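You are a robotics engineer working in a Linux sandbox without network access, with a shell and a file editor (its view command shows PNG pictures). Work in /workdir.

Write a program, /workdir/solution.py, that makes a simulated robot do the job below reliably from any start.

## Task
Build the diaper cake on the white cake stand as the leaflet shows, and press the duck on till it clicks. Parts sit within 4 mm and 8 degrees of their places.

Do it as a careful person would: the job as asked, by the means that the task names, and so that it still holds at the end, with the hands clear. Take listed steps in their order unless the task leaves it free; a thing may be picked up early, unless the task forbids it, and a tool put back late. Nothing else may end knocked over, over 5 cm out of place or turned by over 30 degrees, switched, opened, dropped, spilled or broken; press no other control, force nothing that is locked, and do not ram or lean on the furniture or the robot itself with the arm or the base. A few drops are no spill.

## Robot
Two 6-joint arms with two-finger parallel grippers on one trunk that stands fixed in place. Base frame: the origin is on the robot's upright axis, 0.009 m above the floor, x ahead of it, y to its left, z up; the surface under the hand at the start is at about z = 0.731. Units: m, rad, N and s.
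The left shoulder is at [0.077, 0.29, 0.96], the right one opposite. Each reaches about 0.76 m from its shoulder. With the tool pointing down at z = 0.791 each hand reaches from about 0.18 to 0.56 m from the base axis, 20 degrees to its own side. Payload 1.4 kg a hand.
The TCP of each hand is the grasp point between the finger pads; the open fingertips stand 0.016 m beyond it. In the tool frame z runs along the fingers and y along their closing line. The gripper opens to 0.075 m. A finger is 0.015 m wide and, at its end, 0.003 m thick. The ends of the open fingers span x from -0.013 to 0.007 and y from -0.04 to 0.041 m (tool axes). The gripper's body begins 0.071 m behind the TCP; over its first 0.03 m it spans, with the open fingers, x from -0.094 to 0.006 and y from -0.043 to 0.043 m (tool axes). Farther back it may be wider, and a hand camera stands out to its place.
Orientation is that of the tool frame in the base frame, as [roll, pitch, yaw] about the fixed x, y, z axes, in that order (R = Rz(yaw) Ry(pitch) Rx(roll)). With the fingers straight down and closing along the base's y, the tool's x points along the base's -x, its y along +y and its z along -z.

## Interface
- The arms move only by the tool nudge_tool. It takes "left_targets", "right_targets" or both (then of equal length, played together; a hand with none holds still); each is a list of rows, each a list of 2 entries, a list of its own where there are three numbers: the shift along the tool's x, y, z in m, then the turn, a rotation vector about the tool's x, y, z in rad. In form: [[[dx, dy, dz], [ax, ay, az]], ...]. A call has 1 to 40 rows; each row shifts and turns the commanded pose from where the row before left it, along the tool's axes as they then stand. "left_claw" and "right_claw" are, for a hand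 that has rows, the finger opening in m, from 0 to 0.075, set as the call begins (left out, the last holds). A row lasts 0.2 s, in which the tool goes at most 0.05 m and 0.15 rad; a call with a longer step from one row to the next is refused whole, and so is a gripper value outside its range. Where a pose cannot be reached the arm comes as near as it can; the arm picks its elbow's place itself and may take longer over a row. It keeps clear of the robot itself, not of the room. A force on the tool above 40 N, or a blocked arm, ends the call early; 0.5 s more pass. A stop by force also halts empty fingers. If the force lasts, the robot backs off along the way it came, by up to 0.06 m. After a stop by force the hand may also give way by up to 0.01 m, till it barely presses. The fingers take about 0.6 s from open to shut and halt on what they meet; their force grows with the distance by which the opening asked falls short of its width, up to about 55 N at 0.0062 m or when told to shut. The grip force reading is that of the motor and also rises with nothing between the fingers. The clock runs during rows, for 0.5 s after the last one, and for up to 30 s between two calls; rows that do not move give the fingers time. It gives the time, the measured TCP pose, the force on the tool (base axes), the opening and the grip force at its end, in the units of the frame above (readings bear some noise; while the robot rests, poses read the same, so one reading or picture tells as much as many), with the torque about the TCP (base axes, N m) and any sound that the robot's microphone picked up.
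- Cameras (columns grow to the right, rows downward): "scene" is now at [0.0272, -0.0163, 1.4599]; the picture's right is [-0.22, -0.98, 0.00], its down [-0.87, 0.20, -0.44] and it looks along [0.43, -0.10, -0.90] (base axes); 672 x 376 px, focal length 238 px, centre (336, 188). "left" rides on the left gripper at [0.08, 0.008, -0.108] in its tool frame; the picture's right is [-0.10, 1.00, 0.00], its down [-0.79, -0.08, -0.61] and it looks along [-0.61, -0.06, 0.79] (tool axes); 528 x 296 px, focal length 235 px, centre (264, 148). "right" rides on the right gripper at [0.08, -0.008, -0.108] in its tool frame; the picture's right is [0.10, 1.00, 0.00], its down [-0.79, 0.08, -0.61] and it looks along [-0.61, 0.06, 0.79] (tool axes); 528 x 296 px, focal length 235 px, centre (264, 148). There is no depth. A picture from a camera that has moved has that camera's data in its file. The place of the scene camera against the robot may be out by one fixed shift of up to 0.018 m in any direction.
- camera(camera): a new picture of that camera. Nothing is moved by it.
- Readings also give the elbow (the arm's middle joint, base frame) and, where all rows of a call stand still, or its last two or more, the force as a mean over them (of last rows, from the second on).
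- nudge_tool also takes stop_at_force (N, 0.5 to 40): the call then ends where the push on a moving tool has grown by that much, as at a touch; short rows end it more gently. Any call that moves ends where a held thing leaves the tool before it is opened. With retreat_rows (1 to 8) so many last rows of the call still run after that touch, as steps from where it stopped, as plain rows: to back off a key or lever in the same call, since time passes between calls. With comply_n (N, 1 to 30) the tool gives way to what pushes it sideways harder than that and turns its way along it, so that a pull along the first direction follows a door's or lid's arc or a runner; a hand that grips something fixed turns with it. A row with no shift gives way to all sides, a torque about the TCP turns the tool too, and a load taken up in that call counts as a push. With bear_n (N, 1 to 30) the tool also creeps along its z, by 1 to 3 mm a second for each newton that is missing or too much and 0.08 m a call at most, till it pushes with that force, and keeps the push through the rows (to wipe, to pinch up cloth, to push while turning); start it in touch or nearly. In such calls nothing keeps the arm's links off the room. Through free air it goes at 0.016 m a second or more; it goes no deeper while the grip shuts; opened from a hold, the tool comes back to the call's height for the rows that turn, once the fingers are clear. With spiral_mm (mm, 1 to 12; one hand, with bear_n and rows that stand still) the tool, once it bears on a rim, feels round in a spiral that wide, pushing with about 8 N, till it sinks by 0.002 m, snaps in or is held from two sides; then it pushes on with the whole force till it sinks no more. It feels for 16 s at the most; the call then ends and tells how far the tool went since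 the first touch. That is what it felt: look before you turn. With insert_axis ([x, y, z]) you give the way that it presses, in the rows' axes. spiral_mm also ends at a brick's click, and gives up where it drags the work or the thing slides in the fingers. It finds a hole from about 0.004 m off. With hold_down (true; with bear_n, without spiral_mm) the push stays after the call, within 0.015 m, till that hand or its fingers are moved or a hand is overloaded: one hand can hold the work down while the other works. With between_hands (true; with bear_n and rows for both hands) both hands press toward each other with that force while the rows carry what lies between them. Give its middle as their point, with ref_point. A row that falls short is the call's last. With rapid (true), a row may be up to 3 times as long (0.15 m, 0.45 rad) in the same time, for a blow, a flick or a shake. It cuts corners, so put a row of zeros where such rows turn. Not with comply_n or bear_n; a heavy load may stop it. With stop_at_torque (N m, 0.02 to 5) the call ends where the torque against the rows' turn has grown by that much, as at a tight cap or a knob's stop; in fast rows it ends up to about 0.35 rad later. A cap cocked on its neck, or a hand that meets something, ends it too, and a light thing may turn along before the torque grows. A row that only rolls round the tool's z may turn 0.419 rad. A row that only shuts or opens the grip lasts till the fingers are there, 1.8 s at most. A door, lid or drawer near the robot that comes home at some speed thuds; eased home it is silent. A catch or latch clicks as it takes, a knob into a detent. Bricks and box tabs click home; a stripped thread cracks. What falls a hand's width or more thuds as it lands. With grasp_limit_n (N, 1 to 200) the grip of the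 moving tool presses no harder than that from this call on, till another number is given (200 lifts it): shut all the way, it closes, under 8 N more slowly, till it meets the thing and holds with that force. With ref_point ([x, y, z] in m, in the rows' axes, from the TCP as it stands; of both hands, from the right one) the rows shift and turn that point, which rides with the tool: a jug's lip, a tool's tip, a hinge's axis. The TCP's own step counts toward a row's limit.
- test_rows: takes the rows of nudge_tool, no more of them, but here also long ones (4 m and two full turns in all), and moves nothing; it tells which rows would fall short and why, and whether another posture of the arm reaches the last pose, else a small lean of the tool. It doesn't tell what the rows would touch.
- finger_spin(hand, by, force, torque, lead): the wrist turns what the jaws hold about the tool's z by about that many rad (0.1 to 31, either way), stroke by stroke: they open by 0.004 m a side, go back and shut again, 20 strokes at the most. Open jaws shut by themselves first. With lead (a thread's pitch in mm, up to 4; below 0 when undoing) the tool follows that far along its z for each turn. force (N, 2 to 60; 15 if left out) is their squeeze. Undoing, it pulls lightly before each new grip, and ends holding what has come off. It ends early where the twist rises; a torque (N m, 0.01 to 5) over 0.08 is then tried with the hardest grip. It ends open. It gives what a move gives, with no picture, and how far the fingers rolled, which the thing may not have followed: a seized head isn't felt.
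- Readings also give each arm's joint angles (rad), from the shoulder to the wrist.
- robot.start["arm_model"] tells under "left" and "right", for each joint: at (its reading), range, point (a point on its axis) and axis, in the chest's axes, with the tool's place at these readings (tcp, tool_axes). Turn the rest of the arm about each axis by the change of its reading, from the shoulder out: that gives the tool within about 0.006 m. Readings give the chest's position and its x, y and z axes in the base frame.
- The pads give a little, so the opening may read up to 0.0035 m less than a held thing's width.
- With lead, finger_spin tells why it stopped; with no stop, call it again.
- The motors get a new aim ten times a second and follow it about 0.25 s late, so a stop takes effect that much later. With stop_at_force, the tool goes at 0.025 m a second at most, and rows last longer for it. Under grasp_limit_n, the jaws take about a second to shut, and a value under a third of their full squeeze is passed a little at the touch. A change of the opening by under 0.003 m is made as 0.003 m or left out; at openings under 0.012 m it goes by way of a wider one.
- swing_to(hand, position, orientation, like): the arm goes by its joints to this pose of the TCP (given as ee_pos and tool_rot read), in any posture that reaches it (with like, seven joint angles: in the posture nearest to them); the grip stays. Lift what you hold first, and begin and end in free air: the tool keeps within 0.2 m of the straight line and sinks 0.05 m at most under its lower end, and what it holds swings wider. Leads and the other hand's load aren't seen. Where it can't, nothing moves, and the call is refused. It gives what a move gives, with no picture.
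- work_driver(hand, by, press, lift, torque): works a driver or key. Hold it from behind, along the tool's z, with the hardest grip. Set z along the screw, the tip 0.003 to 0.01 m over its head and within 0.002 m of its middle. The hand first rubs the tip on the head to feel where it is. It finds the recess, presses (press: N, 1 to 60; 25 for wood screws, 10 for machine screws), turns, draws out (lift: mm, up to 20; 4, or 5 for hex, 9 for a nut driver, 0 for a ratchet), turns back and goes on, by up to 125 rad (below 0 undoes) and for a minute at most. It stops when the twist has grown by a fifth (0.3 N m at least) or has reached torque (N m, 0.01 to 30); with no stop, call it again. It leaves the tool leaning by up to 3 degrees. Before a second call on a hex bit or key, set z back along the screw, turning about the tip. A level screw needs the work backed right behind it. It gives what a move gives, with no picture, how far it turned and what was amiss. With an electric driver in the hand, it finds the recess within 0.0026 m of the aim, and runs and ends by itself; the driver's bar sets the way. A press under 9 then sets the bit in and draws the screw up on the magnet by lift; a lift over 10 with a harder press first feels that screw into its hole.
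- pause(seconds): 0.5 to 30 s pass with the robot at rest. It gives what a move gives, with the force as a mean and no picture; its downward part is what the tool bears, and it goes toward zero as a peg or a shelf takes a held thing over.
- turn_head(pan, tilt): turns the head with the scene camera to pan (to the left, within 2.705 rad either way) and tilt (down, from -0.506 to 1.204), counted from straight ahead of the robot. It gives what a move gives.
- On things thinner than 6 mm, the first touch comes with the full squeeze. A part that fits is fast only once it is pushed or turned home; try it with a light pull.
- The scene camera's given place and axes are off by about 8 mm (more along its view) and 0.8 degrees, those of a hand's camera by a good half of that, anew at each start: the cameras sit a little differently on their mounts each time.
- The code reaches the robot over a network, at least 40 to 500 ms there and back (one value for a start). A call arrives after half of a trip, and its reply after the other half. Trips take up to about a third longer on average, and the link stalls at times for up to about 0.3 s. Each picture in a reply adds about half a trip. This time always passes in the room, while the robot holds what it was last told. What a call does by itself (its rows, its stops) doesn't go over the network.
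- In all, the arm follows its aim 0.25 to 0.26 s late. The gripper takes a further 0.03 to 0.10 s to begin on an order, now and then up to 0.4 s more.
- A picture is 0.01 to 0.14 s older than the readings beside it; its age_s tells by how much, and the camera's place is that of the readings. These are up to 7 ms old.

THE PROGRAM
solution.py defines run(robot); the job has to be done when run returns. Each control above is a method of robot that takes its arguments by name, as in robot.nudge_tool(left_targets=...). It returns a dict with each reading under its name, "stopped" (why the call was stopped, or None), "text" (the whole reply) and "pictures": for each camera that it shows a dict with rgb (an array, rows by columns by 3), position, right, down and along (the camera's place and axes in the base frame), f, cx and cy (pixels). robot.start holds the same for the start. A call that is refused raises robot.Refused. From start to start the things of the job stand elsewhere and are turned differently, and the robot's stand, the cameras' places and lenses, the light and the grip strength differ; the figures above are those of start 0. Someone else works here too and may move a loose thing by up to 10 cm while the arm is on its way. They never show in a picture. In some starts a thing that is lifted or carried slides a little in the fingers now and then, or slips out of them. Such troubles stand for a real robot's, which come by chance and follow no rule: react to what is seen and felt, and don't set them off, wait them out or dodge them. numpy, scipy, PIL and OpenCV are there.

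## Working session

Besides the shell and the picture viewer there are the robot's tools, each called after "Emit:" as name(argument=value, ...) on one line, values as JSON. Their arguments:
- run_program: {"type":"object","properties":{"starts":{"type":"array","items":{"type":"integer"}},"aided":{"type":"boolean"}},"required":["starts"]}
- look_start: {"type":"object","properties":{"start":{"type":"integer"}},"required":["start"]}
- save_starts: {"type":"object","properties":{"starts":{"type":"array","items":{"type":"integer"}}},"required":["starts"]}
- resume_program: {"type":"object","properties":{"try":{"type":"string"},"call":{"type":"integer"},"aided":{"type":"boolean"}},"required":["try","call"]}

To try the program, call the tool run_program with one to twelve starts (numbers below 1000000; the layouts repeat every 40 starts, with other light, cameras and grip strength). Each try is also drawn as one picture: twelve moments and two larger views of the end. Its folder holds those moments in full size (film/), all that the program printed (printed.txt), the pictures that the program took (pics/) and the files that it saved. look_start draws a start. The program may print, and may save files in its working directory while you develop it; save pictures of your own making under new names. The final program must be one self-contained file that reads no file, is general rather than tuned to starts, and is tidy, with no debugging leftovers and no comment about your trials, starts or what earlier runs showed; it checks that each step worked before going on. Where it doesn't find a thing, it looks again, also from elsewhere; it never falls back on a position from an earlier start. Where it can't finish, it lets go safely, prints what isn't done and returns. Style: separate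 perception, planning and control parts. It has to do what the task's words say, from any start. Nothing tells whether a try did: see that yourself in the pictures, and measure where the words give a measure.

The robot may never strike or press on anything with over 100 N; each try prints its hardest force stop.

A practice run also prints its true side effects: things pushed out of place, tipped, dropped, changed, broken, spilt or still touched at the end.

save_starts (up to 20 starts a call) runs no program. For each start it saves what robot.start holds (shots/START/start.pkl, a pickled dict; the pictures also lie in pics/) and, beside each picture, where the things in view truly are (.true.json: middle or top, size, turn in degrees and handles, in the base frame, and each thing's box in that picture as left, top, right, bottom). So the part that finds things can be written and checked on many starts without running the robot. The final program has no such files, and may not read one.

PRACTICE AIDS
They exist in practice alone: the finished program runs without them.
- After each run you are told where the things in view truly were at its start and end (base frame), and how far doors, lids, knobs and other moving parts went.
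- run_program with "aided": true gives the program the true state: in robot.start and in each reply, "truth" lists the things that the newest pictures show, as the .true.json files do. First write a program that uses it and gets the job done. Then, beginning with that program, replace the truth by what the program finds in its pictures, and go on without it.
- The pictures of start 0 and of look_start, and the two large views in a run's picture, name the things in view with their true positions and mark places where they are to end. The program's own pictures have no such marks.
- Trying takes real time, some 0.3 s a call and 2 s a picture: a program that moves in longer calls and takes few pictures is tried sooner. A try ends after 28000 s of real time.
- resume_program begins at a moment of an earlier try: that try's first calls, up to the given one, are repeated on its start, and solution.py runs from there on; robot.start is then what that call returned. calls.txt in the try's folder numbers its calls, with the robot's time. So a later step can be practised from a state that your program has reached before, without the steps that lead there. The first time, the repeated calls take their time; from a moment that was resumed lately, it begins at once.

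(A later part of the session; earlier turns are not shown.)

Emit:
run_program(starts=[84,86,88,90,95,96,97,98,99,103,105,134], aided=true)

```text
start 84: the program ran to its end; ended at 1227 s after 772 calls; force stops 0; side effects: none; picture: runs/026_start84/film.png
truly, at the start (base frame, m): cake stand middle [0.59, -0.182, 0.84], turned 97.0 degrees; ribbon band middle [0.599, 0.072, 0.758], turned 134.0 degrees; cake tier middle [0.602, -0.435, 0.757], turned 2.0 degrees; diaper roll middle [0.401, -0.193, 0.777], turned -180.0 degrees; diaper roll middle [0.627, 0.24, 0.777], turned 159.0 degrees; diaper roll middle [0.367, 0.029, 0.777], turned 177.0 degrees; diaper roll middle [0.356, 0.269, 0.777], turned 168.0 degrees; diaper roll middle [0.634, 0.325, 0.777], turned -178.0 degrees; diaper roll middle [0.511, 0.256, 0.777], turned -156.0 degrees; diaper roll middle [0.334, 0.113, 0.777], turned 83.0 degrees; terry roll middle [0.491, -0.485, 0.777], turned 136.0 degrees; terry roll middle [0.358, -0.341, 0.777], turned 126.0 degrees; terry roll middle [0.439, -0.376, 0.777], turned -156.0 degrees; terry roll middle [0.401, -0.505, 0.777], turned -132.0 degrees; duck topper middle [0.601, -0.586, 0.751], turned -172.0 degrees; wide purple spool middle [0.416, 0.504, 0.769], turned 2.0 degrees
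truly, at the end (base frame, m): cake stand middle [0.59, -0.182, 0.84], turned 97.0 degrees; ribbon band middle [0.591, -0.179, 0.774], turned 149.0 degrees; cake tier middle [0.59, -0.182, 0.863], turned 147.0 degrees; diaper roll middle [0.564, -0.224, 0.798], turned 166.0 degrees; diaper roll middle [0.538, -0.187, 0.798], turned -157.0 degrees; diaper roll middle [0.597, -0.133, 0.798], turned 97.0 degrees; diaper roll middle [0.556, -0.148, 0.798], turned -180.0 degrees; terry roll middle [0.619, -0.175, 0.887], turned 166.0 degrees; terry roll middle [0.583, -0.151, 0.887], turned 146.0 degrees; terry roll middle [0.56, -0.188, 0.887], turned -129.0 degrees; terry roll middle [0.597, -0.212, 0.887], turned -65.0 degrees; duck topper middle [0.589, -0.182, 0.967], turned 148.0 degrees; wide purple spool middle [0.416, 0.504, 0.769], turned 2.0 degrees; wide pink spool middle [0.414, 0.571, 0.769], turned 2.0 degrees; wide teal spool middle [0.411, 0.639, 0.769], turned 2.0 degrees; spool rest middle [0.412, 0.605, 0.742], turned -88.0 degrees
The cake is built and the duck has clicked.

start 86: the program ran to its end; ended at 1608 s after 863 calls; force stops 0; side effects: none; picture: runs/026_start86/film.png
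truly, at the start (base frame, m): cake stand middle [0.447, -0.168, 0.846], turned -96.0 degrees; ribbon band middle [0.575, 0.131, 0.764], turned -98.0 degrees; cake tier middle [0.607, -0.347, 0.763], turned 175.0 degrees; diaper roll middle [0.321, 0.0, 0.783], turned -155.0 degrees; diaper roll middle [0.517, 0.341, 0.783], turned 40.0 degrees; diaper roll middle [0.295, -0.131, 0.783], turned 55.0 degrees; diaper roll middle [0.463, 0.002, 0.783], turned 138.0 degrees; diaper roll middle [0.596, -0.014, 0.783], turned 1.0 degrees; diaper roll middle [0.328, 0.19, 0.783], turned 89.0 degrees; diaper roll middle [0.408, 0.263, 0.783], turned -121.0 degrees; terry roll middle [0.236, -0.226, 0.783], turned 85.0 degrees; terry roll middle [0.386, 0.074, 0.783], turned -139.0 degrees; terry roll middle [0.393, -0.332, 0.783], turned 167.0 degrees; terry roll middle [0.44, -0.499, 0.783], turned 10.0 degrees; duck topper middle [0.207, -0.49, 0.757], turned 17.0 degrees; wide purple spool middle [0.442, 0.53, 0.775], turned -11.0 degrees
truly, at the end (base frame, m): cake stand middle [0.447, -0.168, 0.846], turned -96.0 degrees; ribbon band middle [0.448, -0.166, 0.78], turned 140.0 degrees; cake tier middle [0.447, -0.167, 0.869], turned 139.0 degrees; diaper roll middle [0.419, -0.127, 0.804], turned 19.0 degrees; diaper roll middle [0.46, -0.121, 0.804], turned 57.0 degrees; diaper roll middle [0.413, -0.205, 0.804], turned 8.0 degrees; diaper roll middle [0.398, -0.166, 0.804], turned 129.0 degrees; terry roll middle [0.444, -0.138, 0.893], turned 131.0 degrees; terry roll middle [0.448, -0.199, 0.893], turned -120.0 degrees; terry roll middle [0.416, -0.17, 0.893], turned 175.0 degrees; terry roll middle [0.477, -0.165, 0.893], turned 46.0 degrees; duck topper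 middle [0.446, -0.167, 0.973], turned 141.0 degrees; wide purple spool middle [0.442, 0.53, 0.775], turned -11.0 degrees; wide pink spool middle [0.455, 0.596, 0.775], turned -11.0 degrees; wide teal spool middle [0.467, 0.662, 0.775], turned -11.0 degrees; spool rest middle [0.461, 0.629, 0.748], turned -101.0 degrees
The cake is built and the duck has clicked.

start 88: the program ran to its end; ended at 1240 s after 738 calls; force stops 0; side effects: none; picture: runs/026_start88/film.png
truly, at the start (base frame, m): cake stand middle [0.541, -0.095, 0.854], turned -94.0 degrees; ribbon band middle [0.648, 0.274, 0.772], turned -8.0 degrees; cake tier middle [0.614, -0.328, 0.771], turned -141.0 degrees; diaper roll middle [0.431, 0.111, 0.792], turned 167.0 degrees; diaper roll middle [0.451, 0.234, 0.792], turned 154.0 degrees; diaper roll middle [0.347, 0.292, 0.792], turned 35.0 degrees; diaper roll middle [0.658, 0.079, 0.792], turned -52.0 degrees; diaper roll middle [0.317, 0.015, 0.792], turned 25.0 degrees; diaper roll middle [0.361, 0.12, 0.792], turned 48.0 degrees; diaper roll middle [0.502, 0.306, 0.792], turned -23.0 degrees; terry roll middle [0.436, -0.327, 0.792], turned 90.0 degrees; terry roll middle [0.248, -0.395, 0.792], turned -17.0 degrees; terry roll middle [0.325, -0.477, 0.792], turned -178.0 degrees; terry roll middle [0.36, -0.259, 0.792], turned 171.0 degrees; duck topper middle [0.497, -0.479, 0.766], turned 54.0 degrees
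truly, at the end (base frame, m): cake stand middle [0.541, -0.095, 0.854], turned -94.0 degrees; ribbon band middle [0.542, -0.097, 0.788], turned 38.0 degrees; cake tier middle [0.541, -0.096, 0.877], turned 35.0 degrees; diaper roll middle [0.555, -0.049, 0.813], turned 129.0 degrees; diaper roll middle [0.513, -0.054, 0.813], turned 150.0 degrees; diaper roll middle [0.489, -0.09, 0.813], turned 11.0 degrees; diaper roll middle [0.507, -0.133, 0.813], turned -59.0 degrees; terry roll middle [0.545, -0.066, 0.902], turned 157.0 degrees; terry roll middle [0.536, -0.126, 0.902], turned 114.0 degrees; terry roll middle [0.512, -0.091, 0.902], turned 1.0 degrees; duck topper middle [0.542, -0.095, 0.981], turned 36.0 degrees; wide purple spool middle [0.509, 0.572, 0.784], turned -10.0 degrees
Setback: the terry roll has slipped out of the fingers
The cake is built and the duck has clicked.

start 90: the program ran to its end; ended at 1412 s after 902 calls; force stops 0; side effects: none; picture: runs/026_start90/film.png
truly, at the start (base frame, m): cake stand middle [0.587, -0.14, 0.852], turned -18.0 degrees; ribbon band middle [0.645, 0.056, 0.77], turned -103.0 degrees; cake tier middle [0.63, -0.444, 0.769], turned -112.0 degrees; diaper roll middle [0.542, 0.177, 0.79], turned 86.0 degrees; diaper roll middle [0.415, 0.03, 0.79], turned -40.0 degrees; diaper roll middle [0.702, 0.173, 0.79], turned -173.0 degrees; diaper roll middle [0.345, -0.057, 0.79], turned -120.0 degrees; diaper roll middle [0.483, 0.126, 0.79], turned 79.0 degrees; diaper roll middle [0.47, 0.254, 0.79], turned -26.0 degrees; diaper roll middle [0.621, 0.308, 0.79], turned 2.0 degrees; terry roll middle [0.367, -0.208, 0.79], turned 42.0 degrees; terry roll middle [0.406, -0.138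, 0.79], turned -60.0 degrees; terry roll middle [0.284, -0.434, 0.79], turned 71.0 degrees; terry roll middle [0.471, -0.341, 0.79], turned 159.0 degrees; duck topper middle [0.46, -0.596, 0.764], turned 84.0 degrees; wide purple spool middle [0.583, 0.511, 0.782], turned -13.0 degrees
truly, at the end (base frame, m): cake stand middle [0.587, -0.14, 0.852], turned -18.0 degrees; ribbon band middle [0.588, -0.138, 0.786], turned 145.0 degrees; cake tier middle [0.588, -0.139, 0.875], turned 145.0 degrees; diaper roll middle [0.593, -0.091, 0.811], turned 64.0 degrees; diaper roll middle [0.538, -0.141, 0.811], turned 125.0 degrees; diaper roll middle [0.553, -0.102, 0.811], turned -169.0 degrees; diaper roll middle [0.558, -0.179, 0.811], turned 44.0 degrees; terry roll middle [0.58, -0.109, 0.9], turned 54.0 degrees; terry roll middle [0.592, -0.169, 0.9], turned -33.0 degrees; terry roll middle [0.557, -0.146, 0.9], turned 149.0 degrees; terry roll middle [0.616, -0.133, 0.9], turned -172.0 degrees; duck topper middle [0.586, -0.139, 0.979], turned 147.0 degrees
Setback: the ribbon band did not lie well in the hand
The cake is built and the duck has clicked.

start 95: the program ran to its end; ended at 1164 s after 718 calls; force stops 0; side effects: none; picture: runs/026_start95/film.png
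truly, at the start (base frame, m): cake stand middle [0.467, -0.096, 0.842], turned -171.0 degrees; ribbon band middle [0.548, 0.177, 0.76], turned -84.0 degrees; cake tier middle [0.482, -0.299, 0.759], turned -166.0 degrees; diaper roll middle [0.428, 0.105, 0.779], turned 106.0 degrees; diaper roll middle [0.336, 0.068, 0.779], turned -63.0 degrees; diaper roll middle [0.42, 0.177, 0.779], turned 23.0 degrees; diaper roll middle [0.663, 0.019, 0.779], turned -120.0 degrees; diaper roll middle [0.308, 0.136, 0.779], turned 113.0 degrees; diaper roll middle [0.325, 0.24, 0.779], turned 53.0 degrees; diaper roll middle [0.498, 0.305, 0.779], turned 49.0 degrees; terry roll middle [0.374, -0.34, 0.779], turned -88.0 degrees; terry roll middle [0.63, -0.107, 0.779], turned 42.0 degrees; terry roll middle [0.377, -0.431, 0.779], turned 74.0 degrees; terry roll middle [0.492, -0.476, 0.779], turned -95.0 degrees; duck topper middle [0.592, -0.463, 0.753], turned 116.0 degrees; wide purple spool middle [0.34, 0.586, 0.771], turned 6.0 degrees
truly, at the end (base frame, m): cake stand middle [0.467, -0.096, 0.842], turned -171.0 degrees; ribbon band middle [0.468, -0.095, 0.776], turned 147.0 degrees; cake tier middle [0.466, -0.095, 0.865], turned 147.0 degrees; diaper roll middle [0.432, -0.06, 0.8], turned 52.0 degrees; diaper roll middle [0.416, -0.102, 0.8], turned -76.0 degrees; diaper roll middle [0.472, -0.047, 0.8], turned -22.0 degrees; diaper roll middle [0.439, -0.139, 0.8], turned 149.0 degrees; terry roll middle [0.436, -0.102, 0.889], turned -64.0 degrees; terry roll middle [0.46, -0.066, 0.889], turned 51.0 degrees; terry roll middle [0.473, -0.126, 0.889], turned 165.0 degrees; terry roll middle [0.496, -0.09, 0.889], turned -49.0 degrees; duck topper middle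 [0.466, -0.096, 0.969], turned 148.0 degrees; wide purple spool middle [0.34, 0.586, 0.771], turned 6.0 degrees; spool rest middle [0.329, 0.686, 0.744], turned -84.0 degrees; narrow yellow spool middle [0.465, 0.593, 0.771], turned 6.0 degrees; narrow red spool middle [0.459, 0.646, 0.771], turned 6.0 degrees
The cake is built and the duck has clicked.

start 96: the program ran to its end; ended at 1818 s after 979 calls; force stops 0; side effects: none; picture: runs/026_start96/film.png
truly, at the start (base frame, m): cake stand middle [0.583, -0.015, 0.842], turned -58.0 degrees; ribbon band middle [0.503, 0.198, 0.76], turned -153.0 degrees; cake tier middle [0.758, -0.147, 0.759], turned 63.0 degrees; diaper roll middle [0.477, -0.219, 0.78], turned 63.0 degrees; diaper roll middle [0.289, 0.169, 0.78], turned -156.0 degrees; diaper roll middle [0.459, -0.133, 0.78], turned 159.0 degrees; diaper roll middle [0.329, 0.003, 0.78], turned -148.0 degrees; diaper roll middle [0.272, 0.253, 0.78], turned 139.0 degrees; diaper roll middle [0.349, 0.273, 0.78], turned -21.0 degrees; diaper roll middle [0.365, 0.374, 0.78], turned 86.0 degrees; terry roll middle [0.41, 0.049, 0.78], turned 9.0 degrees; terry roll middle [0.591, -0.281, 0.78], turned -61.0 degrees; terry roll middle [0.678, -0.42, 0.78], turned -16.0 degrees; terry roll middle [0.62, -0.357, 0.78], turned -27.0 degrees; duck topper middle [0.763, -0.388, 0.754], turned 0.0 degrees
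truly, at the end (base frame, m): cake stand middle [0.583, -0.015, 0.842], turned -58.0 degrees; ribbon band middle [0.584, -0.017, 0.776], turned 38.0 degrees; cake tier middle [0.583, -0.015, 0.865], turned 35.0 degrees; diaper roll middle [0.593, -0.063, 0.801], turned 102.0 degrees; diaper roll middle [0.597, 0.032, 0.801], turned -161.0 degrees; diaper roll middle [0.533, -0.011, 0.801], turned 111.0 degrees; diaper roll middle [0.548, -0.051, 0.801], turned -110.0 degrees; diaper roll middle [0.552, 0.025, 0.801], turned 107.0 degrees; terry roll middle [0.577, -0.046, 0.89], turned -12.0 degrees; terry roll middle [0.589, 0.015, 0.89], turned 68.0 degrees; terry roll middle [0.554, -0.009, 0.89], turned -43.0 degrees; duck topper middle [0.584, -0.014, 0.97], turned 35.0 degrees; narrow yellow spool middle [0.198, 0.557, 0.772], turned 34.0 degrees; narrow red spool middle [0.167, 0.601, 0.772], turned 34.0 degrees; narrow green spool middle [0.137, 0.646, 0.772], turned 34.0 degrees; spool rest middle [0.137, 0.646, 0.744], turned -56.0 degrees
The cake is built and the duck has clicked.

start 97: the program ran to its end; ended at 2462 s after 1102 calls; force stops 0; side effects: cake duck on the floor; picture: runs/026_start97/film.png
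truly, at the start (base frame, m): cake stand middle [0.411, 0.115, 0.853], turned -78.0 degrees; ribbon band middle [0.43, 0.363, 0.771], turned -72.0 degrees; cake tier middle [0.53, -0.093, 0.77], turned 39.0 degrees; diaper roll middle [0.535, 0.243, 0.791], turned -124.0 degrees; diaper roll middle [0.234, 0.358, 0.791], turned 110.0 degrees; diaper roll middle [0.271, 0.273, 0.791], turned -1.0 degrees; diaper roll middle [0.459, 0.506, 0.791], turned 13.0 degrees; diaper roll middle [0.247, 0.466, 0.791], turned 167.0 degrees; diaper roll middle [0.332, 0.517, 0.791], turned -157.0 degrees; terry roll middle [0.338, -0.25, 0.791], turned -178.0 degrees; terry roll middle [0.385, -0.133, 0.791], turned -134.0 degrees; terry roll middle [0.269, 0.014, 0.791], turned -48.0 degrees; terry roll middle [0.227, 0.123, 0.791], turned 74.0 degrees; duck topper middle [0.533, -0.291, 0.765], turned -90.0 degrees; diaper cake leaflet middle [0.659, 0.463, 0.881], turned -70.0 degrees
truly, at the end (base frame, m): cake stand middle [0.411, 0.115, 0.853], turned -78.0 degrees; ribbon band middle [0.41, 0.117, 0.787], turned -156.0 degrees; cake tier middle [0.41, 0.117, 0.876], turned -158.0 degrees; diaper roll middle [0.373, 0.149, 0.812], turned -121.0 degrees; diaper roll middle [0.431, 0.069, 0.812], turned -23.0 degrees; diaper roll middle [0.362, 0.107, 0.812], turned -9.0 degrees; diaper roll middle [0.387, 0.073, 0.812], turned 97.0 degrees; terry roll middle [0.422, 0.144, 0.901], turned 174.0 degrees; terry roll middle [0.398, 0.088, 0.901], turned -120.0 degrees; terry roll middle [0.44, 0.104, 0.901], turned -9.0 degrees; terry roll middle [0.383, 0.127, 0.901], turned -176.0 degrees; wide purple spool middle [0.16, 0.738, 0.783], turned 13.0 degrees; narrow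 yellow spool middle [0.284, 0.759, 0.783], turned 13.0 degrees; wide pink spool middle [0.146, 0.804, 0.783], turned 13.0 degrees; narrow red spool middle [0.272, 0.812, 0.783], turned 13.0 degrees
Setback: the duck topper has not stayed as it was let go
Setback: a duck topper is not to be seen
Setback: a duck topper is not to be seen
Setback: a duck topper is not to be seen
Setback: a duck topper is not to be seen
Setback: a duck topper is not to be seen
Setback: a duck topper is not to be seen
Not done: duck topper: 1 of 1 not in place; the duck has not clicked

start 98: the program ran to its end; ended at 1434 s after 779 calls; force stops 0; side effects: none; picture: runs/026_start98/film.png
truly, at the start (base frame, m): cake stand middle [0.478, -0.08, 0.847], turned -88.0 degrees; ribbon band middle [0.54, 0.151, 0.765], turned -110.0 degrees; cake tier middle [0.743, -0.285, 0.764], turned 105.0 degrees; diaper roll middle [0.339, 0.068, 0.785], turned 112.0 degrees; diaper roll middle [0.276, -0.115, 0.785], turned 37.0 degrees; diaper roll middle [0.337, 0.0, 0.785], turned 103.0 degrees; diaper roll middle [0.365, 0.362, 0.785], turned 2.0 degrees; diaper roll middle [0.271, -0.006, 0.785], turned -106.0 degrees; diaper roll middle [0.573, 0.338, 0.785], turned -107.0 degrees; diaper roll middle [0.293, 0.182, 0.785], turned 2.0 degrees; terry roll middle [0.508, -0.459, 0.785], turned 109.0 degrees; terry roll middle [0.508, -0.24, 0.785], turned -47.0 degrees; terry roll middle [0.549, -0.377, 0.785], turned 156.0 degrees; terry roll middle [0.373, -0.364, 0.785], turned 134.0 degrees; duck topper middle [0.533, -0.533, 0.759], turned 170.0 degrees
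truly, at the end (base frame, m): cake stand middle [0.478, -0.081, 0.847], turned -88.0 degrees; ribbon band middle [0.479, -0.079, 0.781], turned 131.0 degrees; cake tier middle [0.478, -0.079, 0.87], turned 134.0 degrees; diaper roll middle [0.441, -0.114, 0.806], turned 40.0 degrees; diaper roll middle [0.453, -0.039, 0.806], turned 73.0 degrees; diaper roll middle [0.496, -0.034, 0.806], turned -39.0 degrees; diaper roll middle [0.428, -0.073, 0.806], turned -14.0 degrees; diaper roll middle [0.479, -0.13, 0.806], turned -11.0 degrees; terry roll middle [0.51, -0.083, 0.895], turned 103.0 degrees; terry roll middle [0.478, -0.049, 0.895], turned 19.0 degrees; terry roll middle [0.476, -0.11, 0.895], turned -141.0 degrees; terry roll middle [0.447, -0.08, 0.895], turned 139.0 degrees; duck topper middle [0.477, -0.08, 0.975], turned 132.0 degrees; wide purple spool middle [0.35, 0.579, 0.777], turned 2.0 degrees; wide pink spool middle [0.347, 0.646, 0.777], turned 2.0 degrees; wide teal spool middle [0.345, 0.713, 0.777], turned 2.0 degrees
Setback: the ribbon band is no longer where it was
The cake is built and the duck has clicked.

start 99: the program ran to its end; ended at 1516 s after 761 calls; force stops 0; side effects: none; picture: runs/026_start99/film.png
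truly, at the start (base frame, m): cake stand middle [0.517, -0.23, 0.855], turned -84.0 degrees; ribbon band middle [0.638, -0.008, 0.773], turned -96.0 degrees; cake tier middle [0.726, -0.399, 0.772], turned -179.0 degrees; diaper roll middle [0.507, 0.083, 0.792], turned 152.0 degrees; diaper roll middle [0.503, 0.01, 0.792], turned -12.0 degrees; diaper roll middle [0.449, 0.193, 0.792], turned 123.0 degrees; diaper roll middle [0.434, 0.068, 0.792], turned -40.0 degrees; diaper roll middle [0.525, 0.27, 0.792], turned -17.0 degrees; diaper roll middle [0.552, 0.194, 0.792], turned 157.0 degrees; diaper roll middle [0.639, 0.167, 0.792], turned -7.0 degrees; terry roll middle [0.295, -0.556, 0.792], turned 77.0 degrees; terry roll middle [0.464, -0.485, 0.792], turned 71.0 degrees; terry roll middle [0.319, -0.287, 0.792], turned -160.0 degrees; terry roll middle [0.335, -0.127, 0.792], turned 16.0 degrees; duck topper middle [0.462, -0.598, 0.766], turned 124.0 degrees; wide purple spool middle [0.531, 0.469, 0.784], turned -9.0 degrees
truly, at the end (base frame, m): cake stand middle [0.517, -0.23, 0.855], turned -84.0 degrees; ribbon band middle [0.519, -0.231, 0.789], turned 52.0 degrees; cake tier middle [0.518, -0.231, 0.878], turned 52.0 degrees; diaper roll middle [0.496, -0.276, 0.813], turned -166.0 degrees; diaper roll middle [0.478, -0.198, 0.813], turned -43.0 degrees; diaper roll middle [0.468, -0.241, 0.813], turned -29.0 degrees; diaper roll middle [0.516, -0.181, 0.813], turned 125.0 degrees; terry roll middle [0.513, -0.201, 0.902], turned 49.0 degrees; terry roll middle [0.547, -0.226, 0.902], turned 97.0 degrees; terry roll middle [0.486, -0.233, 0.902], turned 163.0 degrees; terry roll middle [0.522, -0.261, 0.902], turned 45.0 degrees; duck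 topper middle [0.518, -0.23, 0.982], turned 52.0 degrees; wide purple spool middle [0.531, 0.469, 0.784], turned -9.0 degrees; wide pink spool middle [0.542, 0.535, 0.784], turned -9.0 degrees
The cake is built and the duck has clicked.

start 103: the program ran to its end; ended at 1135 s after 696 calls; force stops 0; side effects: none; picture: runs/026_start103/film.png
truly, at the start (base frame, m): cake stand middle [0.513, -0.048, 0.838], turned 174.0 degrees; ribbon band middle [0.532, 0.163, 0.756], turned -91.0 degrees; cake tier middle [0.507, -0.253, 0.755], turned -88.0 degrees; diaper roll middle [0.324, 0.334, 0.775], turned 177.0 degrees; diaper roll middle [0.35, 0.084, 0.775], turned 125.0 degrees; diaper roll middle [0.42, 0.363, 0.775], turned -13.0 degrees; diaper roll middle [0.352, 0.187, 0.775], turned -72.0 degrees; diaper roll middle [0.451, 0.289, 0.775], turned 145.0 degrees; diaper roll middle [0.572, 0.288, 0.775], turned 84.0 degrees; diaper roll middle [0.334, 0.015, 0.775], turned -4.0 degrees; terry roll middle [0.303, -0.044, 0.775], turned -2.0 degrees; terry roll middle [0.301, -0.195, 0.775], turned -7.0 degrees; terry roll middle [0.356, -0.114, 0.775], turned 22.0 degrees; terry roll middle [0.275, -0.322, 0.775], turned 14.0 degrees; duck topper middle [0.441, -0.403, 0.749], turned 15.0 degrees
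truly, at the end (base frame, m): cake stand middle [0.513, -0.048, 0.838], turned 174.0 degrees; ribbon band middle [0.514, -0.047, 0.772], turned 133.0 degrees; cake tier middle [0.514, -0.047, 0.861], turned 135.0 degrees; diaper roll middle [0.463, -0.04, 0.796], turned 29.0 degrees; diaper roll middle [0.477, -0.083, 0.796], turned 87.0 degrees; diaper roll middle [0.488, -0.005, 0.796], turned -43.0 degrees; diaper roll middle [0.529, 0.0, 0.796], turned 60.0 degrees; diaper roll middle [0.518, -0.097, 0.796], turned 4.0 degrees; terry roll middle [0.513, -0.078, 0.885], turned 15.0 degrees; terry roll middle [0.513, -0.019, 0.885], turned -4.0 degrees; terry roll middle [0.545, -0.046, 0.885], turned -15.0 degrees; terry roll middle [0.482, -0.048, 0.885], turned 74.0 degrees; duck topper middle [0.512, -0.048, 0.965], turned 136.0 degrees; wide purple spool middle [0.376, 0.62, 0.767], turned -1.0 degrees; wide pink spool middle [0.378, 0.688, 0.767], turned -1.0 degrees; wide teal spool middle [0.379, 0.755, 0.767], turned -1.0 degrees
Setback: the cake tier is not between the fingers
The cake is built and the duck has clicked.

start 105: the program ran to its end; ended at 1316 s after 772 calls; force stops 0; side effects: none; picture: runs/026_start105/film.png
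truly, at the start (base frame, m): cake stand middle [0.577, 0.131, 0.842], turned 80.0 degrees; ribbon band middle [0.521, 0.356, 0.76], turned -79.0 degrees; cake tier middle [0.715, -0.069, 0.759], turned -86.0 degrees; diaper roll middle [0.312, 0.218, 0.78], turned -141.0 degrees; diaper roll middle [0.415, 0.007, 0.78], turned -141.0 degrees; diaper roll middle [0.397, 0.317, 0.78], turned -73.0 degrees; diaper roll middle [0.352, 0.079, 0.78], turned 37.0 degrees; diaper roll middle [0.281, 0.327, 0.78], turned -79.0 degrees; diaper roll middle [0.466, 0.497, 0.78], turned -157.0 degrees; diaper roll middle [0.376, 0.402, 0.78], turned 3.0 degrees; terry roll middle [0.496, -0.079, 0.78], turned 94.0 degrees; terry roll middle [0.398, -0.096, 0.78], turned -109.0 degrees; terry roll middle [0.579, -0.204, 0.78], turned 120.0 degrees; terry roll middle [0.465, -0.163, 0.78], turned -29.0 degrees; duck topper middle [0.483, -0.299, 0.754], turned 45.0 degrees
truly, at the end (base frame, m): cake stand middle [0.578, 0.131, 0.842], turned 80.0 degrees; ribbon band middle [0.579, 0.133, 0.776], turned 137.0 degrees; cake tier middle [0.579, 0.132, 0.865], turned 138.0 degrees; diaper roll middle [0.586, 0.083, 0.801], turned -153.0 degrees; diaper roll middle [0.544, 0.093, 0.801], turned 72.0 degrees; diaper roll middle [0.55, 0.173, 0.801], turned -123.0 degrees; diaper roll middle [0.53, 0.136, 0.801], turned -53.0 degrees; terry roll middle [0.577, 0.161, 0.89], turned 86.0 degrees; terry roll middle [0.61, 0.131, 0.89], turned -61.0 degrees; terry roll middle [0.579, 0.101, 0.89], turned 173.0 degrees; terry roll middle [0.548, 0.131, 0.89], turned 24.0 degrees; duck topper middle [0.578, 0.132, 0.97], turned 139.0 degrees; wide purple spool middle [0.257, 0.737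, 0.772], turned 14.0 degrees; wide pink spool middle [0.24, 0.803, 0.772], turned 14.0 degrees; narrow yellow spool middle [0.38, 0.762, 0.772], turned 14.0 degrees; spool rest middle [0.232, 0.836, 0.744], turned -76.0 degrees
The cake is built and the duck has clicked.

start 134: the program ran to its end; ended at 1344 s after 746 calls; force stops 0; side effects: none; picture: runs/026_start134/film.png
truly, at the start (base frame, m): cake stand middle [0.473, 0.15, 0.855], turned -77.0 degrees; ribbon band middle [0.508, 0.467, 0.773], turned -72.0 degrees; cake tier middle [0.719, 0.056, 0.772], turned -46.0 degrees; diaper roll middle [0.501, 0.339, 0.792], turned -77.0 degrees; diaper roll middle [0.29, 0.405, 0.792], turned -151.0 degrees; diaper roll middle [0.299, 0.332, 0.792], turned 175.0 degrees; diaper roll middle [0.358, 0.272, 0.792], turned 132.0 degrees; diaper roll middle [0.397, 0.361, 0.792], turned 51.0 degrees; diaper roll middle [0.354, 0.452, 0.792], turned -109.0 degrees; diaper roll middle [0.237, 0.569, 0.792], turned -148.0 degrees; terry roll middle [0.334, 0.04, 0.792], turned -150.0 degrees; terry roll middle [0.658, -0.18, 0.792], turned 59.0 degrees; terry roll middle [0.622, -0.314, 0.792], turned -146.0 degrees; terry roll middle [0.533, 0.011, 0.792], turned -5.0 degrees; duck topper middle [0.47, -0.23, 0.766], turned 93.0 degrees
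truly, at the end (base frame, m): cake stand middle [0.47, 0.149, 0.855], turned -76.0 degrees; ribbon band middle [0.472, 0.151, 0.789], turned 126.0 degrees; cake tier middle [0.47, 0.149, 0.878], turned 128.0 degrees; diaper roll middle [0.469, 0.1, 0.813], turned 162.0 degrees; diaper roll middle [0.429, 0.121, 0.813], turned 76.0 degrees; diaper roll middle [0.449, 0.195, 0.813], turned -143.0 degrees; diaper roll middle [0.42, 0.162, 0.813], turned -152.0 degrees; terry roll middle [0.501, 0.146, 0.902], turned -121.0 degrees; terry roll middle [0.44, 0.154, 0.902], turned 78.0 degrees; terry roll middle [0.466, 0.12, 0.902], turned -33.0 degrees; terry roll middle [0.475, 0.181, 0.902], turned -47.0 degrees; duck topper middle [0.47, 0.15, 0.982], turned 131.0 degrees; wide purple spool middle [0.236, 0.75, 0.784], turned 13.0 degrees; wide pink spool middle [0.22, 0.816, 0.784], turned 13.0 degrees; narrow yellow spool middle [0.359, 0.773, 0.784], turned 13.0 degrees; narrow red spool middle [0.346, 0.825, 0.784], turned 13.0 degrees
The cake is built and the duck has clicked.
```

```bash
cd /workdir && python score.py 26; grep -E "FAILED|!!|PICK.*duck|PLACE|RELEASED.*duck" runs/026_start97/trace.txt | cut -c1-250 | tail -40
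```

```text
84 diapers [1.6 0.9 1.2 0.9 2.6 1.  1.7] terry [1.4 0.8 0.6 0.5] (by band's turn max 3.1) tilt 0 band 0.7/0/2° tier 1.0/0/-0° duck 0.6/0/1° snap
86 diapers [1.7 1.4 0.9 1.6 0.9 1.5 0.7] terry [1.2 1.2 0.2 1.2] (by band's turn max 2.4) tilt 0 band 1.0/0/1° tier 0.7/0/0° duck 0.7/0/2° snap
88 diapers [1.7 1.1 0.2 1.8 1.  3.3 1.3] terry [1.9 0.4 2.2 1.9] (by band's turn max 5.1) tilt 180 band 0.9/0/2° tier 0.6/0/-0° duck 0.6/0/0° snap
90 diapers [1.3 0.4 0.8 1.6 2.6 1.5 2.1] terry [1.4 1.6 0.6 2. ] (by band's turn max 2.2) tilt 0 band 0.9/0/-0° tier 0.5/0/-0° duck 0.7/0/2° snap
95 diapers [0.9 1.9 2.5 0.5 1.9 1.3 1.6] terry [0.8 0.6 0.5 1.4] (by band's turn max 2.5) tilt 0 band 1.6/0/0° tier 1.6/0/0° duck 0.6/0/1° snap
96 diapers [1.  1.6 2.2 1.  1.6 2.5 2. ] terry [1.1 1.1 1.2 1.9] (by band's turn max 4.4) tilt 0 band 0.9/0/2° tier 1.0/0/-1° duck 0.7/1/-1° snap
97 diapers [0.7 1.9 3.3 1.4 0.6 0.8 1.7] terry [0.7 2.2 0.7 0.8] (by band's turn max 2.8) tilt 0 band 0.8/0/1° tier 1.2/0/-1° duck 377.4/-955/53° NO SNAP
98 diapers [0.8 1.9 0.3 1.6 1.3 1.  2.1] terry [1.1 1.9 2.  0.6] (by band's turn max 2.4) tilt 0 band 1.3/0/-1° tier 1.5/0/2° duck 0.7/1/0° snap
99 diapers [1.  1.3 0.4 1.1 1.2 0.7 1. ] terry [1.8 0.9 0.7 1.4] (by band's turn max 1.8) tilt 0 band 0.9/0/0° tier 0.4/0/0° duck 0.8/0/0° snap
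103 diapers [1.6 1.2 1.9 0.5 1.1 1.7 0.5] terry [1.1 2.  2.6 0.4] (by band's turn max 3.2) tilt 0 band 1.6/0/-1° tier 0.4/0/1° duck 0.7/0/2° snap
105 diapers [1.5 1.9 0.6 1.7 2.  0.8 1.7] terry [1.  1.3 1.  1.3] (by band's turn max 2.3) tilt 0 band 1.1/0/0° tier 0.4/0/2° duck 0.8/1/2° snap
134 diapers [0.9 1.5 1.  0.8 2.3 0.9 2. ] terry [1.3 1.  1.7 1.5] (by band's turn max 2.3) tilt 0 band 0.5/0/-1° tier 1.0/0/1° duck 0.7/0/4° snap
40 PLACE cake [ 0.  0. 16.] yaw -156
78 PLACE cake [-37.9  32.1  21. ] yaw 140
112 PLACE cake [ 1.5 49.7 21. ] yaw 88
147 PLACE cake [ 1.5 49.7 21. ] yaw 88
182 PLACE cake [-37.9  32.1  21. ] yaw 140
216 PLACE cake [-48.8  -9.6  21. ] yaw -169
253 PLACE cake [-22.9 -44.1  21. ] yaw -117
288 PLACE cake [ 20.2 -45.4  21. ] yaw -66
347 PLACE cake [ 20.2 -45.4  21. ] yaw -66
396 PLACE cake [ 48.1 -12.5  21. ] yaw -15
448 PLACE cake [39.8 29.8 21. ] yaw 37
488 PLACE table [525.1 -86.9   0. ] yaw 110
520 PLACE cake [  0.   0. 106.] yaw -156
564 PLACE cake [ 28.9 -11.1 110. ] yaw -21
600 PLACE cake [-11.1 -28.9 110. ] yaw -111
637 PLACE cake [ 11.1  28.9 110. ] yaw 69
671 PLACE cake [-28.9  11.1 110. ] yaw 159
699 PICK right duck topper [ 529. -286.   17.] pitch 46 q [ 0.1  0.7  2.  -0.3  0.1 -0.1] t=1351 cpu=100
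713 PLACE cake [  0.    0.  200.2] yaw -156
733    !! {'heard': 'thud'}
734    !! {'heard': 'thud'}
737 FAILED the duck topper has not stayed as it was let go
798 FAILED a duck topper is not to be seen
859 FAILED a duck topper is not to be seen
920 FAILED a duck topper is not to be seen
980 FAILED a duck topper is not to be seen
1040 FAILED a duck topper is not to be seen
1100 FAILED a duck topper is not to be seen
```

```bash
cd /workdir && wc -l src/*.py && cat tr.sh && cat dbg.py | head -120
```

```text
   261 src/p0_model.py
   571 src/p1_see.py
   373 src/p2_world.py
   486 src/p3_plan.py
   184 src/p4_control.py
   477 src/p5_job.py
  2352 total
#!/bin/bash
# tr.sh RUN START from to
awk -v a=$3 -v b=$4 '$1+0>=a && $1+0<=b' runs/$(printf %03d $1)_start$2/trace.txt | sed 's/  */ /g; s/\[ /[/g; s/est-true/e/; s/true yaw/ty/; s/\.0 tilt/ t/g; s/ miss//; s/ look//; s/ F \[.*//; s/diaper at//; s/ribbon at//; s/duck t at//; s/cake t at//; s/terry at//' | cut -c1-170
import pickle, time, traceback
np.set_printoptions(precision=1, suppress=True, linewidth=200)
REC = None
def say(*a):
    with open('trace.txt', 'a') as f: print(len(REC.log), *a, file=f)
class Recorder:
    def __init__(self, robot):
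        global REC; REC = self
        self.r = robot; self.start = robot.start; self.Refused = robot.Refused; self.log = []; self.looks = []; self.truth = robot.start.get('truth') or []; self.t0 = time.time()
    def __getattr__(self, name):
        def call(**kw):
            out = getattr(self.r, name)(**kw)
            self.log.append((name, kw, {k: v for k, v in out.items() if k != 'pictures'}))
            if name == 'camera': self.truth = out.get('truth') or []
            else:
                odd = {k: v for k, v in out.items() if v and not k.startswith(('left_', 'right_', 'chest', 'head')) and 'joints allow' not in k and k not in ('time', 'text', 'truth', 'pictures')}
                if odd: say('   !!', odd)
            return out
        return call
    def save(self):
        pickle.dump((self.log, self.looks), open('log.pkl', 'wb'))
def versus(w, p):
    """estimate minus truth, both counted from the stand (mm)"""
    T = [t for t in REC.truth if t['name'] == p.kind.name]; S = [t for t in REC.truth if t['name'] == 'cake stand']
    if S: REC.stand = S[0]
    if p.anchor is None or not T or not w.of(STAND) or 'stand' not in vars(REC): return ''
    mine = p.middle - w.of(STAND)[0].pose[:3, 3]
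    bow = lambda t: circle({BAND: .003, TIER: .001}.get(p.kind, 0), 0, t['yaw'] * DEG + BOW)
    d = [mine - (np.array(t['centre']) - bow(t) - REC.stand['centre'] + [0, 0, .105]) for t in T]; i = int(np.argmin(length(np.array(d))))
    return f"est-true {d[i] * 1e3} true yaw {T[i]['yaw']} tilt {T[i]['tilt']}"
def state(w, p):
    if not w.of(STAND): return ''
    P = p.pose
    return f"{p.kind.name[:6]} at {(p.middle - w.of(STAND)[0].pose[:3, 3]) * 1e3} yaw {heading(P[:3, 0]) / DEG:.0f} tilt {np.arccos(min(1, P[2, 2])) / DEG:.1f} {versus(w, p)}"
def hook(cls, name, before=None, after=None):
    f = getattr(cls, name)
    def g(self, *a, **k):
        if before: before(self, *a, **k)
        out = f(self, *a, **k)
        if after: after(self, out, *a, **k)
        return out
    setattr(cls, name, g)
FOCUS = [None]
def _fit(w, sup, view, *a, **k):
    REC.looks.append((len(REC.log), view.name, view.pose, np.packbits(view.hidden > 0), [(p.kind.name, p.pose) for p in w.parts], REC.truth))
    p = FOCUS[0]; n = sum(a for a, b in sup.values())
    say('  look', view.name, f'all {n} {sum(a * b for a, b in sup.values()) / max(n, 1):.2f}', f'part {sup[p][0]} {sup[p][1]:.2f} ' + state(w, p) if p in sup else '')
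hook(World, 'look', after=lambda w, v, *a, **k: _fit(w, v.support, v))
hook(World, 'search', after=lambda w, o, v: _fit(w, {}, v))
hook(World, 'gone', after=lambda w, out, v: out and say('  GONE', [(p.kind.name, p.middle.round(2).tolist(), np.round(presence(v, (p.kind, p.pose), w.shapes()), 2).tolist()) for p in out]))
def _pick(b, arm, part, grasp, *a, **k):
    FOCUS[0] = part; t = part.pose @ grasp
    say('PICK', arm.side, part.kind.name, (part.middle * 1e3).round(), f'pitch {np.arccos(-t[2, 2]) / DEG:.0f} q {arm.model.solve(t)} t={time.time() - REC.t0:.0f} cpu={time.process_time():.0f}')
hook(Builder, 'pick', before=_pick)
hook(Builder, 'place', before=lambda b, arm, part, seat, *a, **k: say('PLACE', 'cake' if seat.stand else 'table', seat.local[:3, 3] * 1e3, f'yaw {heading(seat.local[:3, 0]) / DEG:.0f}'))
hook(Arm, 'glide', after=lambda a, o, tool, *x, **k: say('  glide miss', a.miss(tool) * 1e3, f'z {tool[2, 3] * 1e3:.0f} F', a.reply[a.side + '_contact_force']))
hook(Arm, 'settle', after=lambda a, o, tool, tol, point=(0, 0, 0), *x, **k: say('  settle miss', a.miss(tool, point) * 1e3))
hook(Arm, 'grip', after=lambda a, o, *x, **k: say('  grip', x, a.model.gap, a.reply[a.side + '_grip_force']))

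def is_start(robot, *ns):
    return any(np.allclose(robot.start['left_ee_pos'], STARTS[n], atol=.002) for n in ns)
STARTS = {0: [0.307, 0.1274, 0.9614], 1: [0.3026, 0.1376, 0.9666], 2: [0.3509, 0.178, 0.9632], 3: [0.3135, 0.1035, 0.9729], 4: [0.2886, 0.4181, 0.9773], 5: [0.3081, 0.2437, 0.9685], 6: [0.2879, 0.4307, 0.9701], 7: [0.3322, 0.2762, 1.0135], 8: [0.3037, 0.1369, 0.9677], 9: [0.2924, 0.4145, 0.9806], 10: [0.2771, 0.4424, 1.009], 11: [0.285, 0.1733, 0.9989], 12: [0.2827, 0.4364, 0.9729], 13: [0.3094, 0.1296, 1.0093], 14: [0.2848, 0.2748, 1.0123], 15: [0.2708, 0.4468, 0.97], 16: [0.3001, 0.1568, 1.0289], 17: [0.2801, 0.3952, 1.0083], 18: [0.2553, 0.0965, 1.0135], 19: [0.2843, 0.4319, 1.0102], 20: [0.3254, 0.2233, 0.972], 21: [0.3207, 0.0874, 0.9637], 22: [0.3239, 0.2233, 1.004], 23: [0.3266, 0.2247, 1.0005], 24: [0.1979, 0.5214, 0.9652], 25: [0.3225, 0.2254, 1.0025], 26: [0.3553, 0.2547, 0.9686], 27: [0.3538, 0.2511, 0.9629], 28: [0.3291, 0.218, 0.975], 29: [0.2672, 0.0659, 0.9772], 30: [0.2785, 0.4409, 1.0092], 31: [0.3212, 0.2299, 0.9664], 32: [0.3369, 0.252, 0.9645], 33: [0.3465, 0.1894, 0.9623], 34: [0.2968, 0.1505, 0.9689], 35: [0.264, 0.4669, 1.0064], 36: [0.2951, 0.4074, 0.9601], 37: [0.3246, 0.2234, 0.986], 38: [0.3341, 0.2078, 0.973], 39: [0.3052, 0.1323, 0.9696]}
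```

```bash
cd /workdir && ./tr.sh 26 97 690 740; sed -n 690,740p runs/026_start97/calls.txt | cut -c1-200
```

```text
690 left all 521 0.95 part 68 1.00  [-28.3 12. 153.8] yaw 140 tilt 0.2 e [-0.3 -1. -0.2] ty -176 t 0
691 right all 101 0.88 part 10 0.60  [-28.1 11.9 153.7] yaw 140 tilt 0.2 e [-0.1 -1.1 -0.3] ty -176 t 0
692 grip (np.float64(0.066),) 0.066 0.1
693 glide [1.7 -0.4 2. ] z 218
694 glide [0.2 -0.7 0.6] z 251
695 left all 339 0.91 part 48 0.90  [-27.8 11.5 152.1] yaw 140 tilt 0.0 e [0.2 -0.5 -0.9] ty -176 t 0
696 right all 170 0.79 part 37 0.86  [-27.6 11.5 152.1] yaw 140 tilt 0.0 e [0.4 -0.5 -0.9] ty -176 t 0
696 RELEASED misfit 0.39  [-27.6 11.5 152.1] yaw 140 tilt 0.0 e [0.4 -0.5 -0.9] ty -176 t 0
699 left all 373 0.90 part 25 0.76  [-28.7 12.2 152.1] yaw 140 tilt 0.0 e [-0.7 0.2 -0.9] ty -176 t 0
699 BOW True  [126.5 -404.7 17. ] yaw -88 tilt 105.9 e [4.5 1.3 -0. ] ty -90 t 107
699 PICK right duck topper [529. -286. 17.] pitch 46 q [0.1 0.7 2. -0.3 0.1 -0.1] t=1351 cpu=100
702 scene all 345 0.95 part 21 0.86  [127.8 -405.9 17. ] yaw -88 tilt 105.9 e [5.8 0.1 -0. ] ty -90 t 107
703 right all 149 0.99 part 149 0.99  [127.5 -405.9 17. ] yaw -88 tilt 105.9 e [5.5 0.1 -0. ] ty -90 t 107
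704 glide [-4.1 -3.3 -2.9] z 51
705 settle [-0. -0.5 0.6]
706 glide [-0.6 -0.7 0.1] z 41
707 glide [-0.6 -0.7 -0. ] z 31
708 glide [0.3 -0.7 0.7] z 26
709 glide [-1.2 -1.3 -0.3] z 23
710 settle [0.6 -1. 0.7]
711 grip (0, 20) 0.0524 17.2
712 glide [-3.4 -0.4 -5. ] z 52
713 right all 102 0.98 part 102 0.98  [123.3 -407.4 41.2] yaw -84 tilt 106.2 e [6.3 0.6 0.2] ty -85 t 106
713 PLACE cake [0. 0. 200.2] yaw -156
717 scene all 283 0.97 part 4 1.00  [1. 1.1 263.3] yaw -156 tilt 0.2 e [1. 0.1 1.3] ty -157 t 1
718 right all 134 0.92 part 90 0.98  [4. -1. 255.4] yaw -156 tilt 1.6 e [4. -2. -6.6] ty -157 t 1
719 left all 293 0.97 part 8 0.75  [3.9 -0.7 254.3] yaw -156 tilt 1.7 e [3.9 -1.7 -7.7] ty -157 t 1
722 settle [1.5 0.8 0.4]
723 glide [-0.4 -0.2 -2.2] z 248
724 right all 141 0.95 part 91 1.00  [-0.5 0. 246.8] yaw -156 tilt 0.4 e [4.5 -2. -7.2] ty -156 t 1
725 left all 292 0.94 part 11 0.00  [-0.6 0.1 246.8] yaw -156 tilt 0.4 e [4.4 -1.9 -7.2] ty -156 t 1
727 settle [-0.6 -0.2 -0.6]
728 glide [-0.6 -0.1 -1.1] z 240
729 glide [-0.3 0.6 2.7] z 235
730 glide [-0.4 0.6 1.6] z 232
731 right all 142 0.85 part 83 1.00  [-0.6 0.2 235.8] yaw -156 tilt 0.4 e [3.4 -1.8 -7.2] ty -156 t 2
732 left all 263 0.93 part 15 0.13  [-0.3 -0.1 236.5] yaw -156 tilt 0.5 e [3.7 -2.1 -6.5] ty -156 t 2
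733 !! {'heard': 'thud'}
733 grip (np.float64(0.09),) 0.075 0.2
734 !! {'heard': 'thud'}
734 glide [0.9 0.2 -2.5] z 259
735 glide [1.2 -0.3 2.9] z 280
736 right all 272 0.60 part 62 0.11  [-0.4 1.3 233. ] yaw -156 tilt 0.0 e [206.6 -313.7 956. ] ty -104 t 101
737 left all 328 0.75 part 80 0.03  [-0.5 1.3 233. ] yaw -156 tilt 0.0 e [206.5 -313.7 956. ] ty -104 t 101
737 FAILED the duck topper has not stayed as it was let go
740 scene all 327 0.97 
740 scene all 0 0.00 
690 1250.5 s camera
691 1251.0 s camera
692 1252.5 s nudge_tool
693 1254.7 s nudge_tool
694 1256.7 s nudge_tool
695 1257.0 s camera
696 1257.5 s camera
697 1264.1 s nudge_tool
698 1266.5 s nudge_tool
699 1267.0 s camera
700 1271.7 s nudge_tool
701 1277.1 s nudge_tool
702 1277.4 s camera
703 1277.9 s camera
704 1279.9 s nudge_tool
705 1281.7 s nudge_tool
706 1283.1 s nudge_tool
707 1284.9 s nudge_tool
708 1286.3 s nudge_tool
709 1287.7 s nudge_tool
710 1289.5 s nudge_tool
711 1292.1 s nudge_tool
712 1293.9 s nudge_tool
713 1294.2 s camera
714 1301.8 s nudge_tool
715 1304.0 s nudge_tool
716 1309.3 s nudge_tool
717 1309.6 s camera
718 1310.1 s camera
719 1310.7 s camera
720 1312.8 s nudge_tool
721 1314.5 s nudge_tool
722 1316.3 s nudge_tool
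723 1317.7 s nudge_tool
724 1318.0 s camera
725 1318.5 s camera
726 1320.5 s nudge_tool
727 1322.3 s nudge_tool
728 1323.7 s nudge_tool
729 1325.0 s nudge_tool
730 1326.6 s nudge_tool
731 1326.9 s camera
732 1327.4 s camera
733 1328.9 s nudge_tool
734 1331.1 s nudge_tool
735 1333.1 s nudge_tool
736 1333.4 s camera
737 1334.3 s camera
738 1340.2 s nudge_tool
739 1345.2 s nudge_tool
740 1345.5 s camera
```

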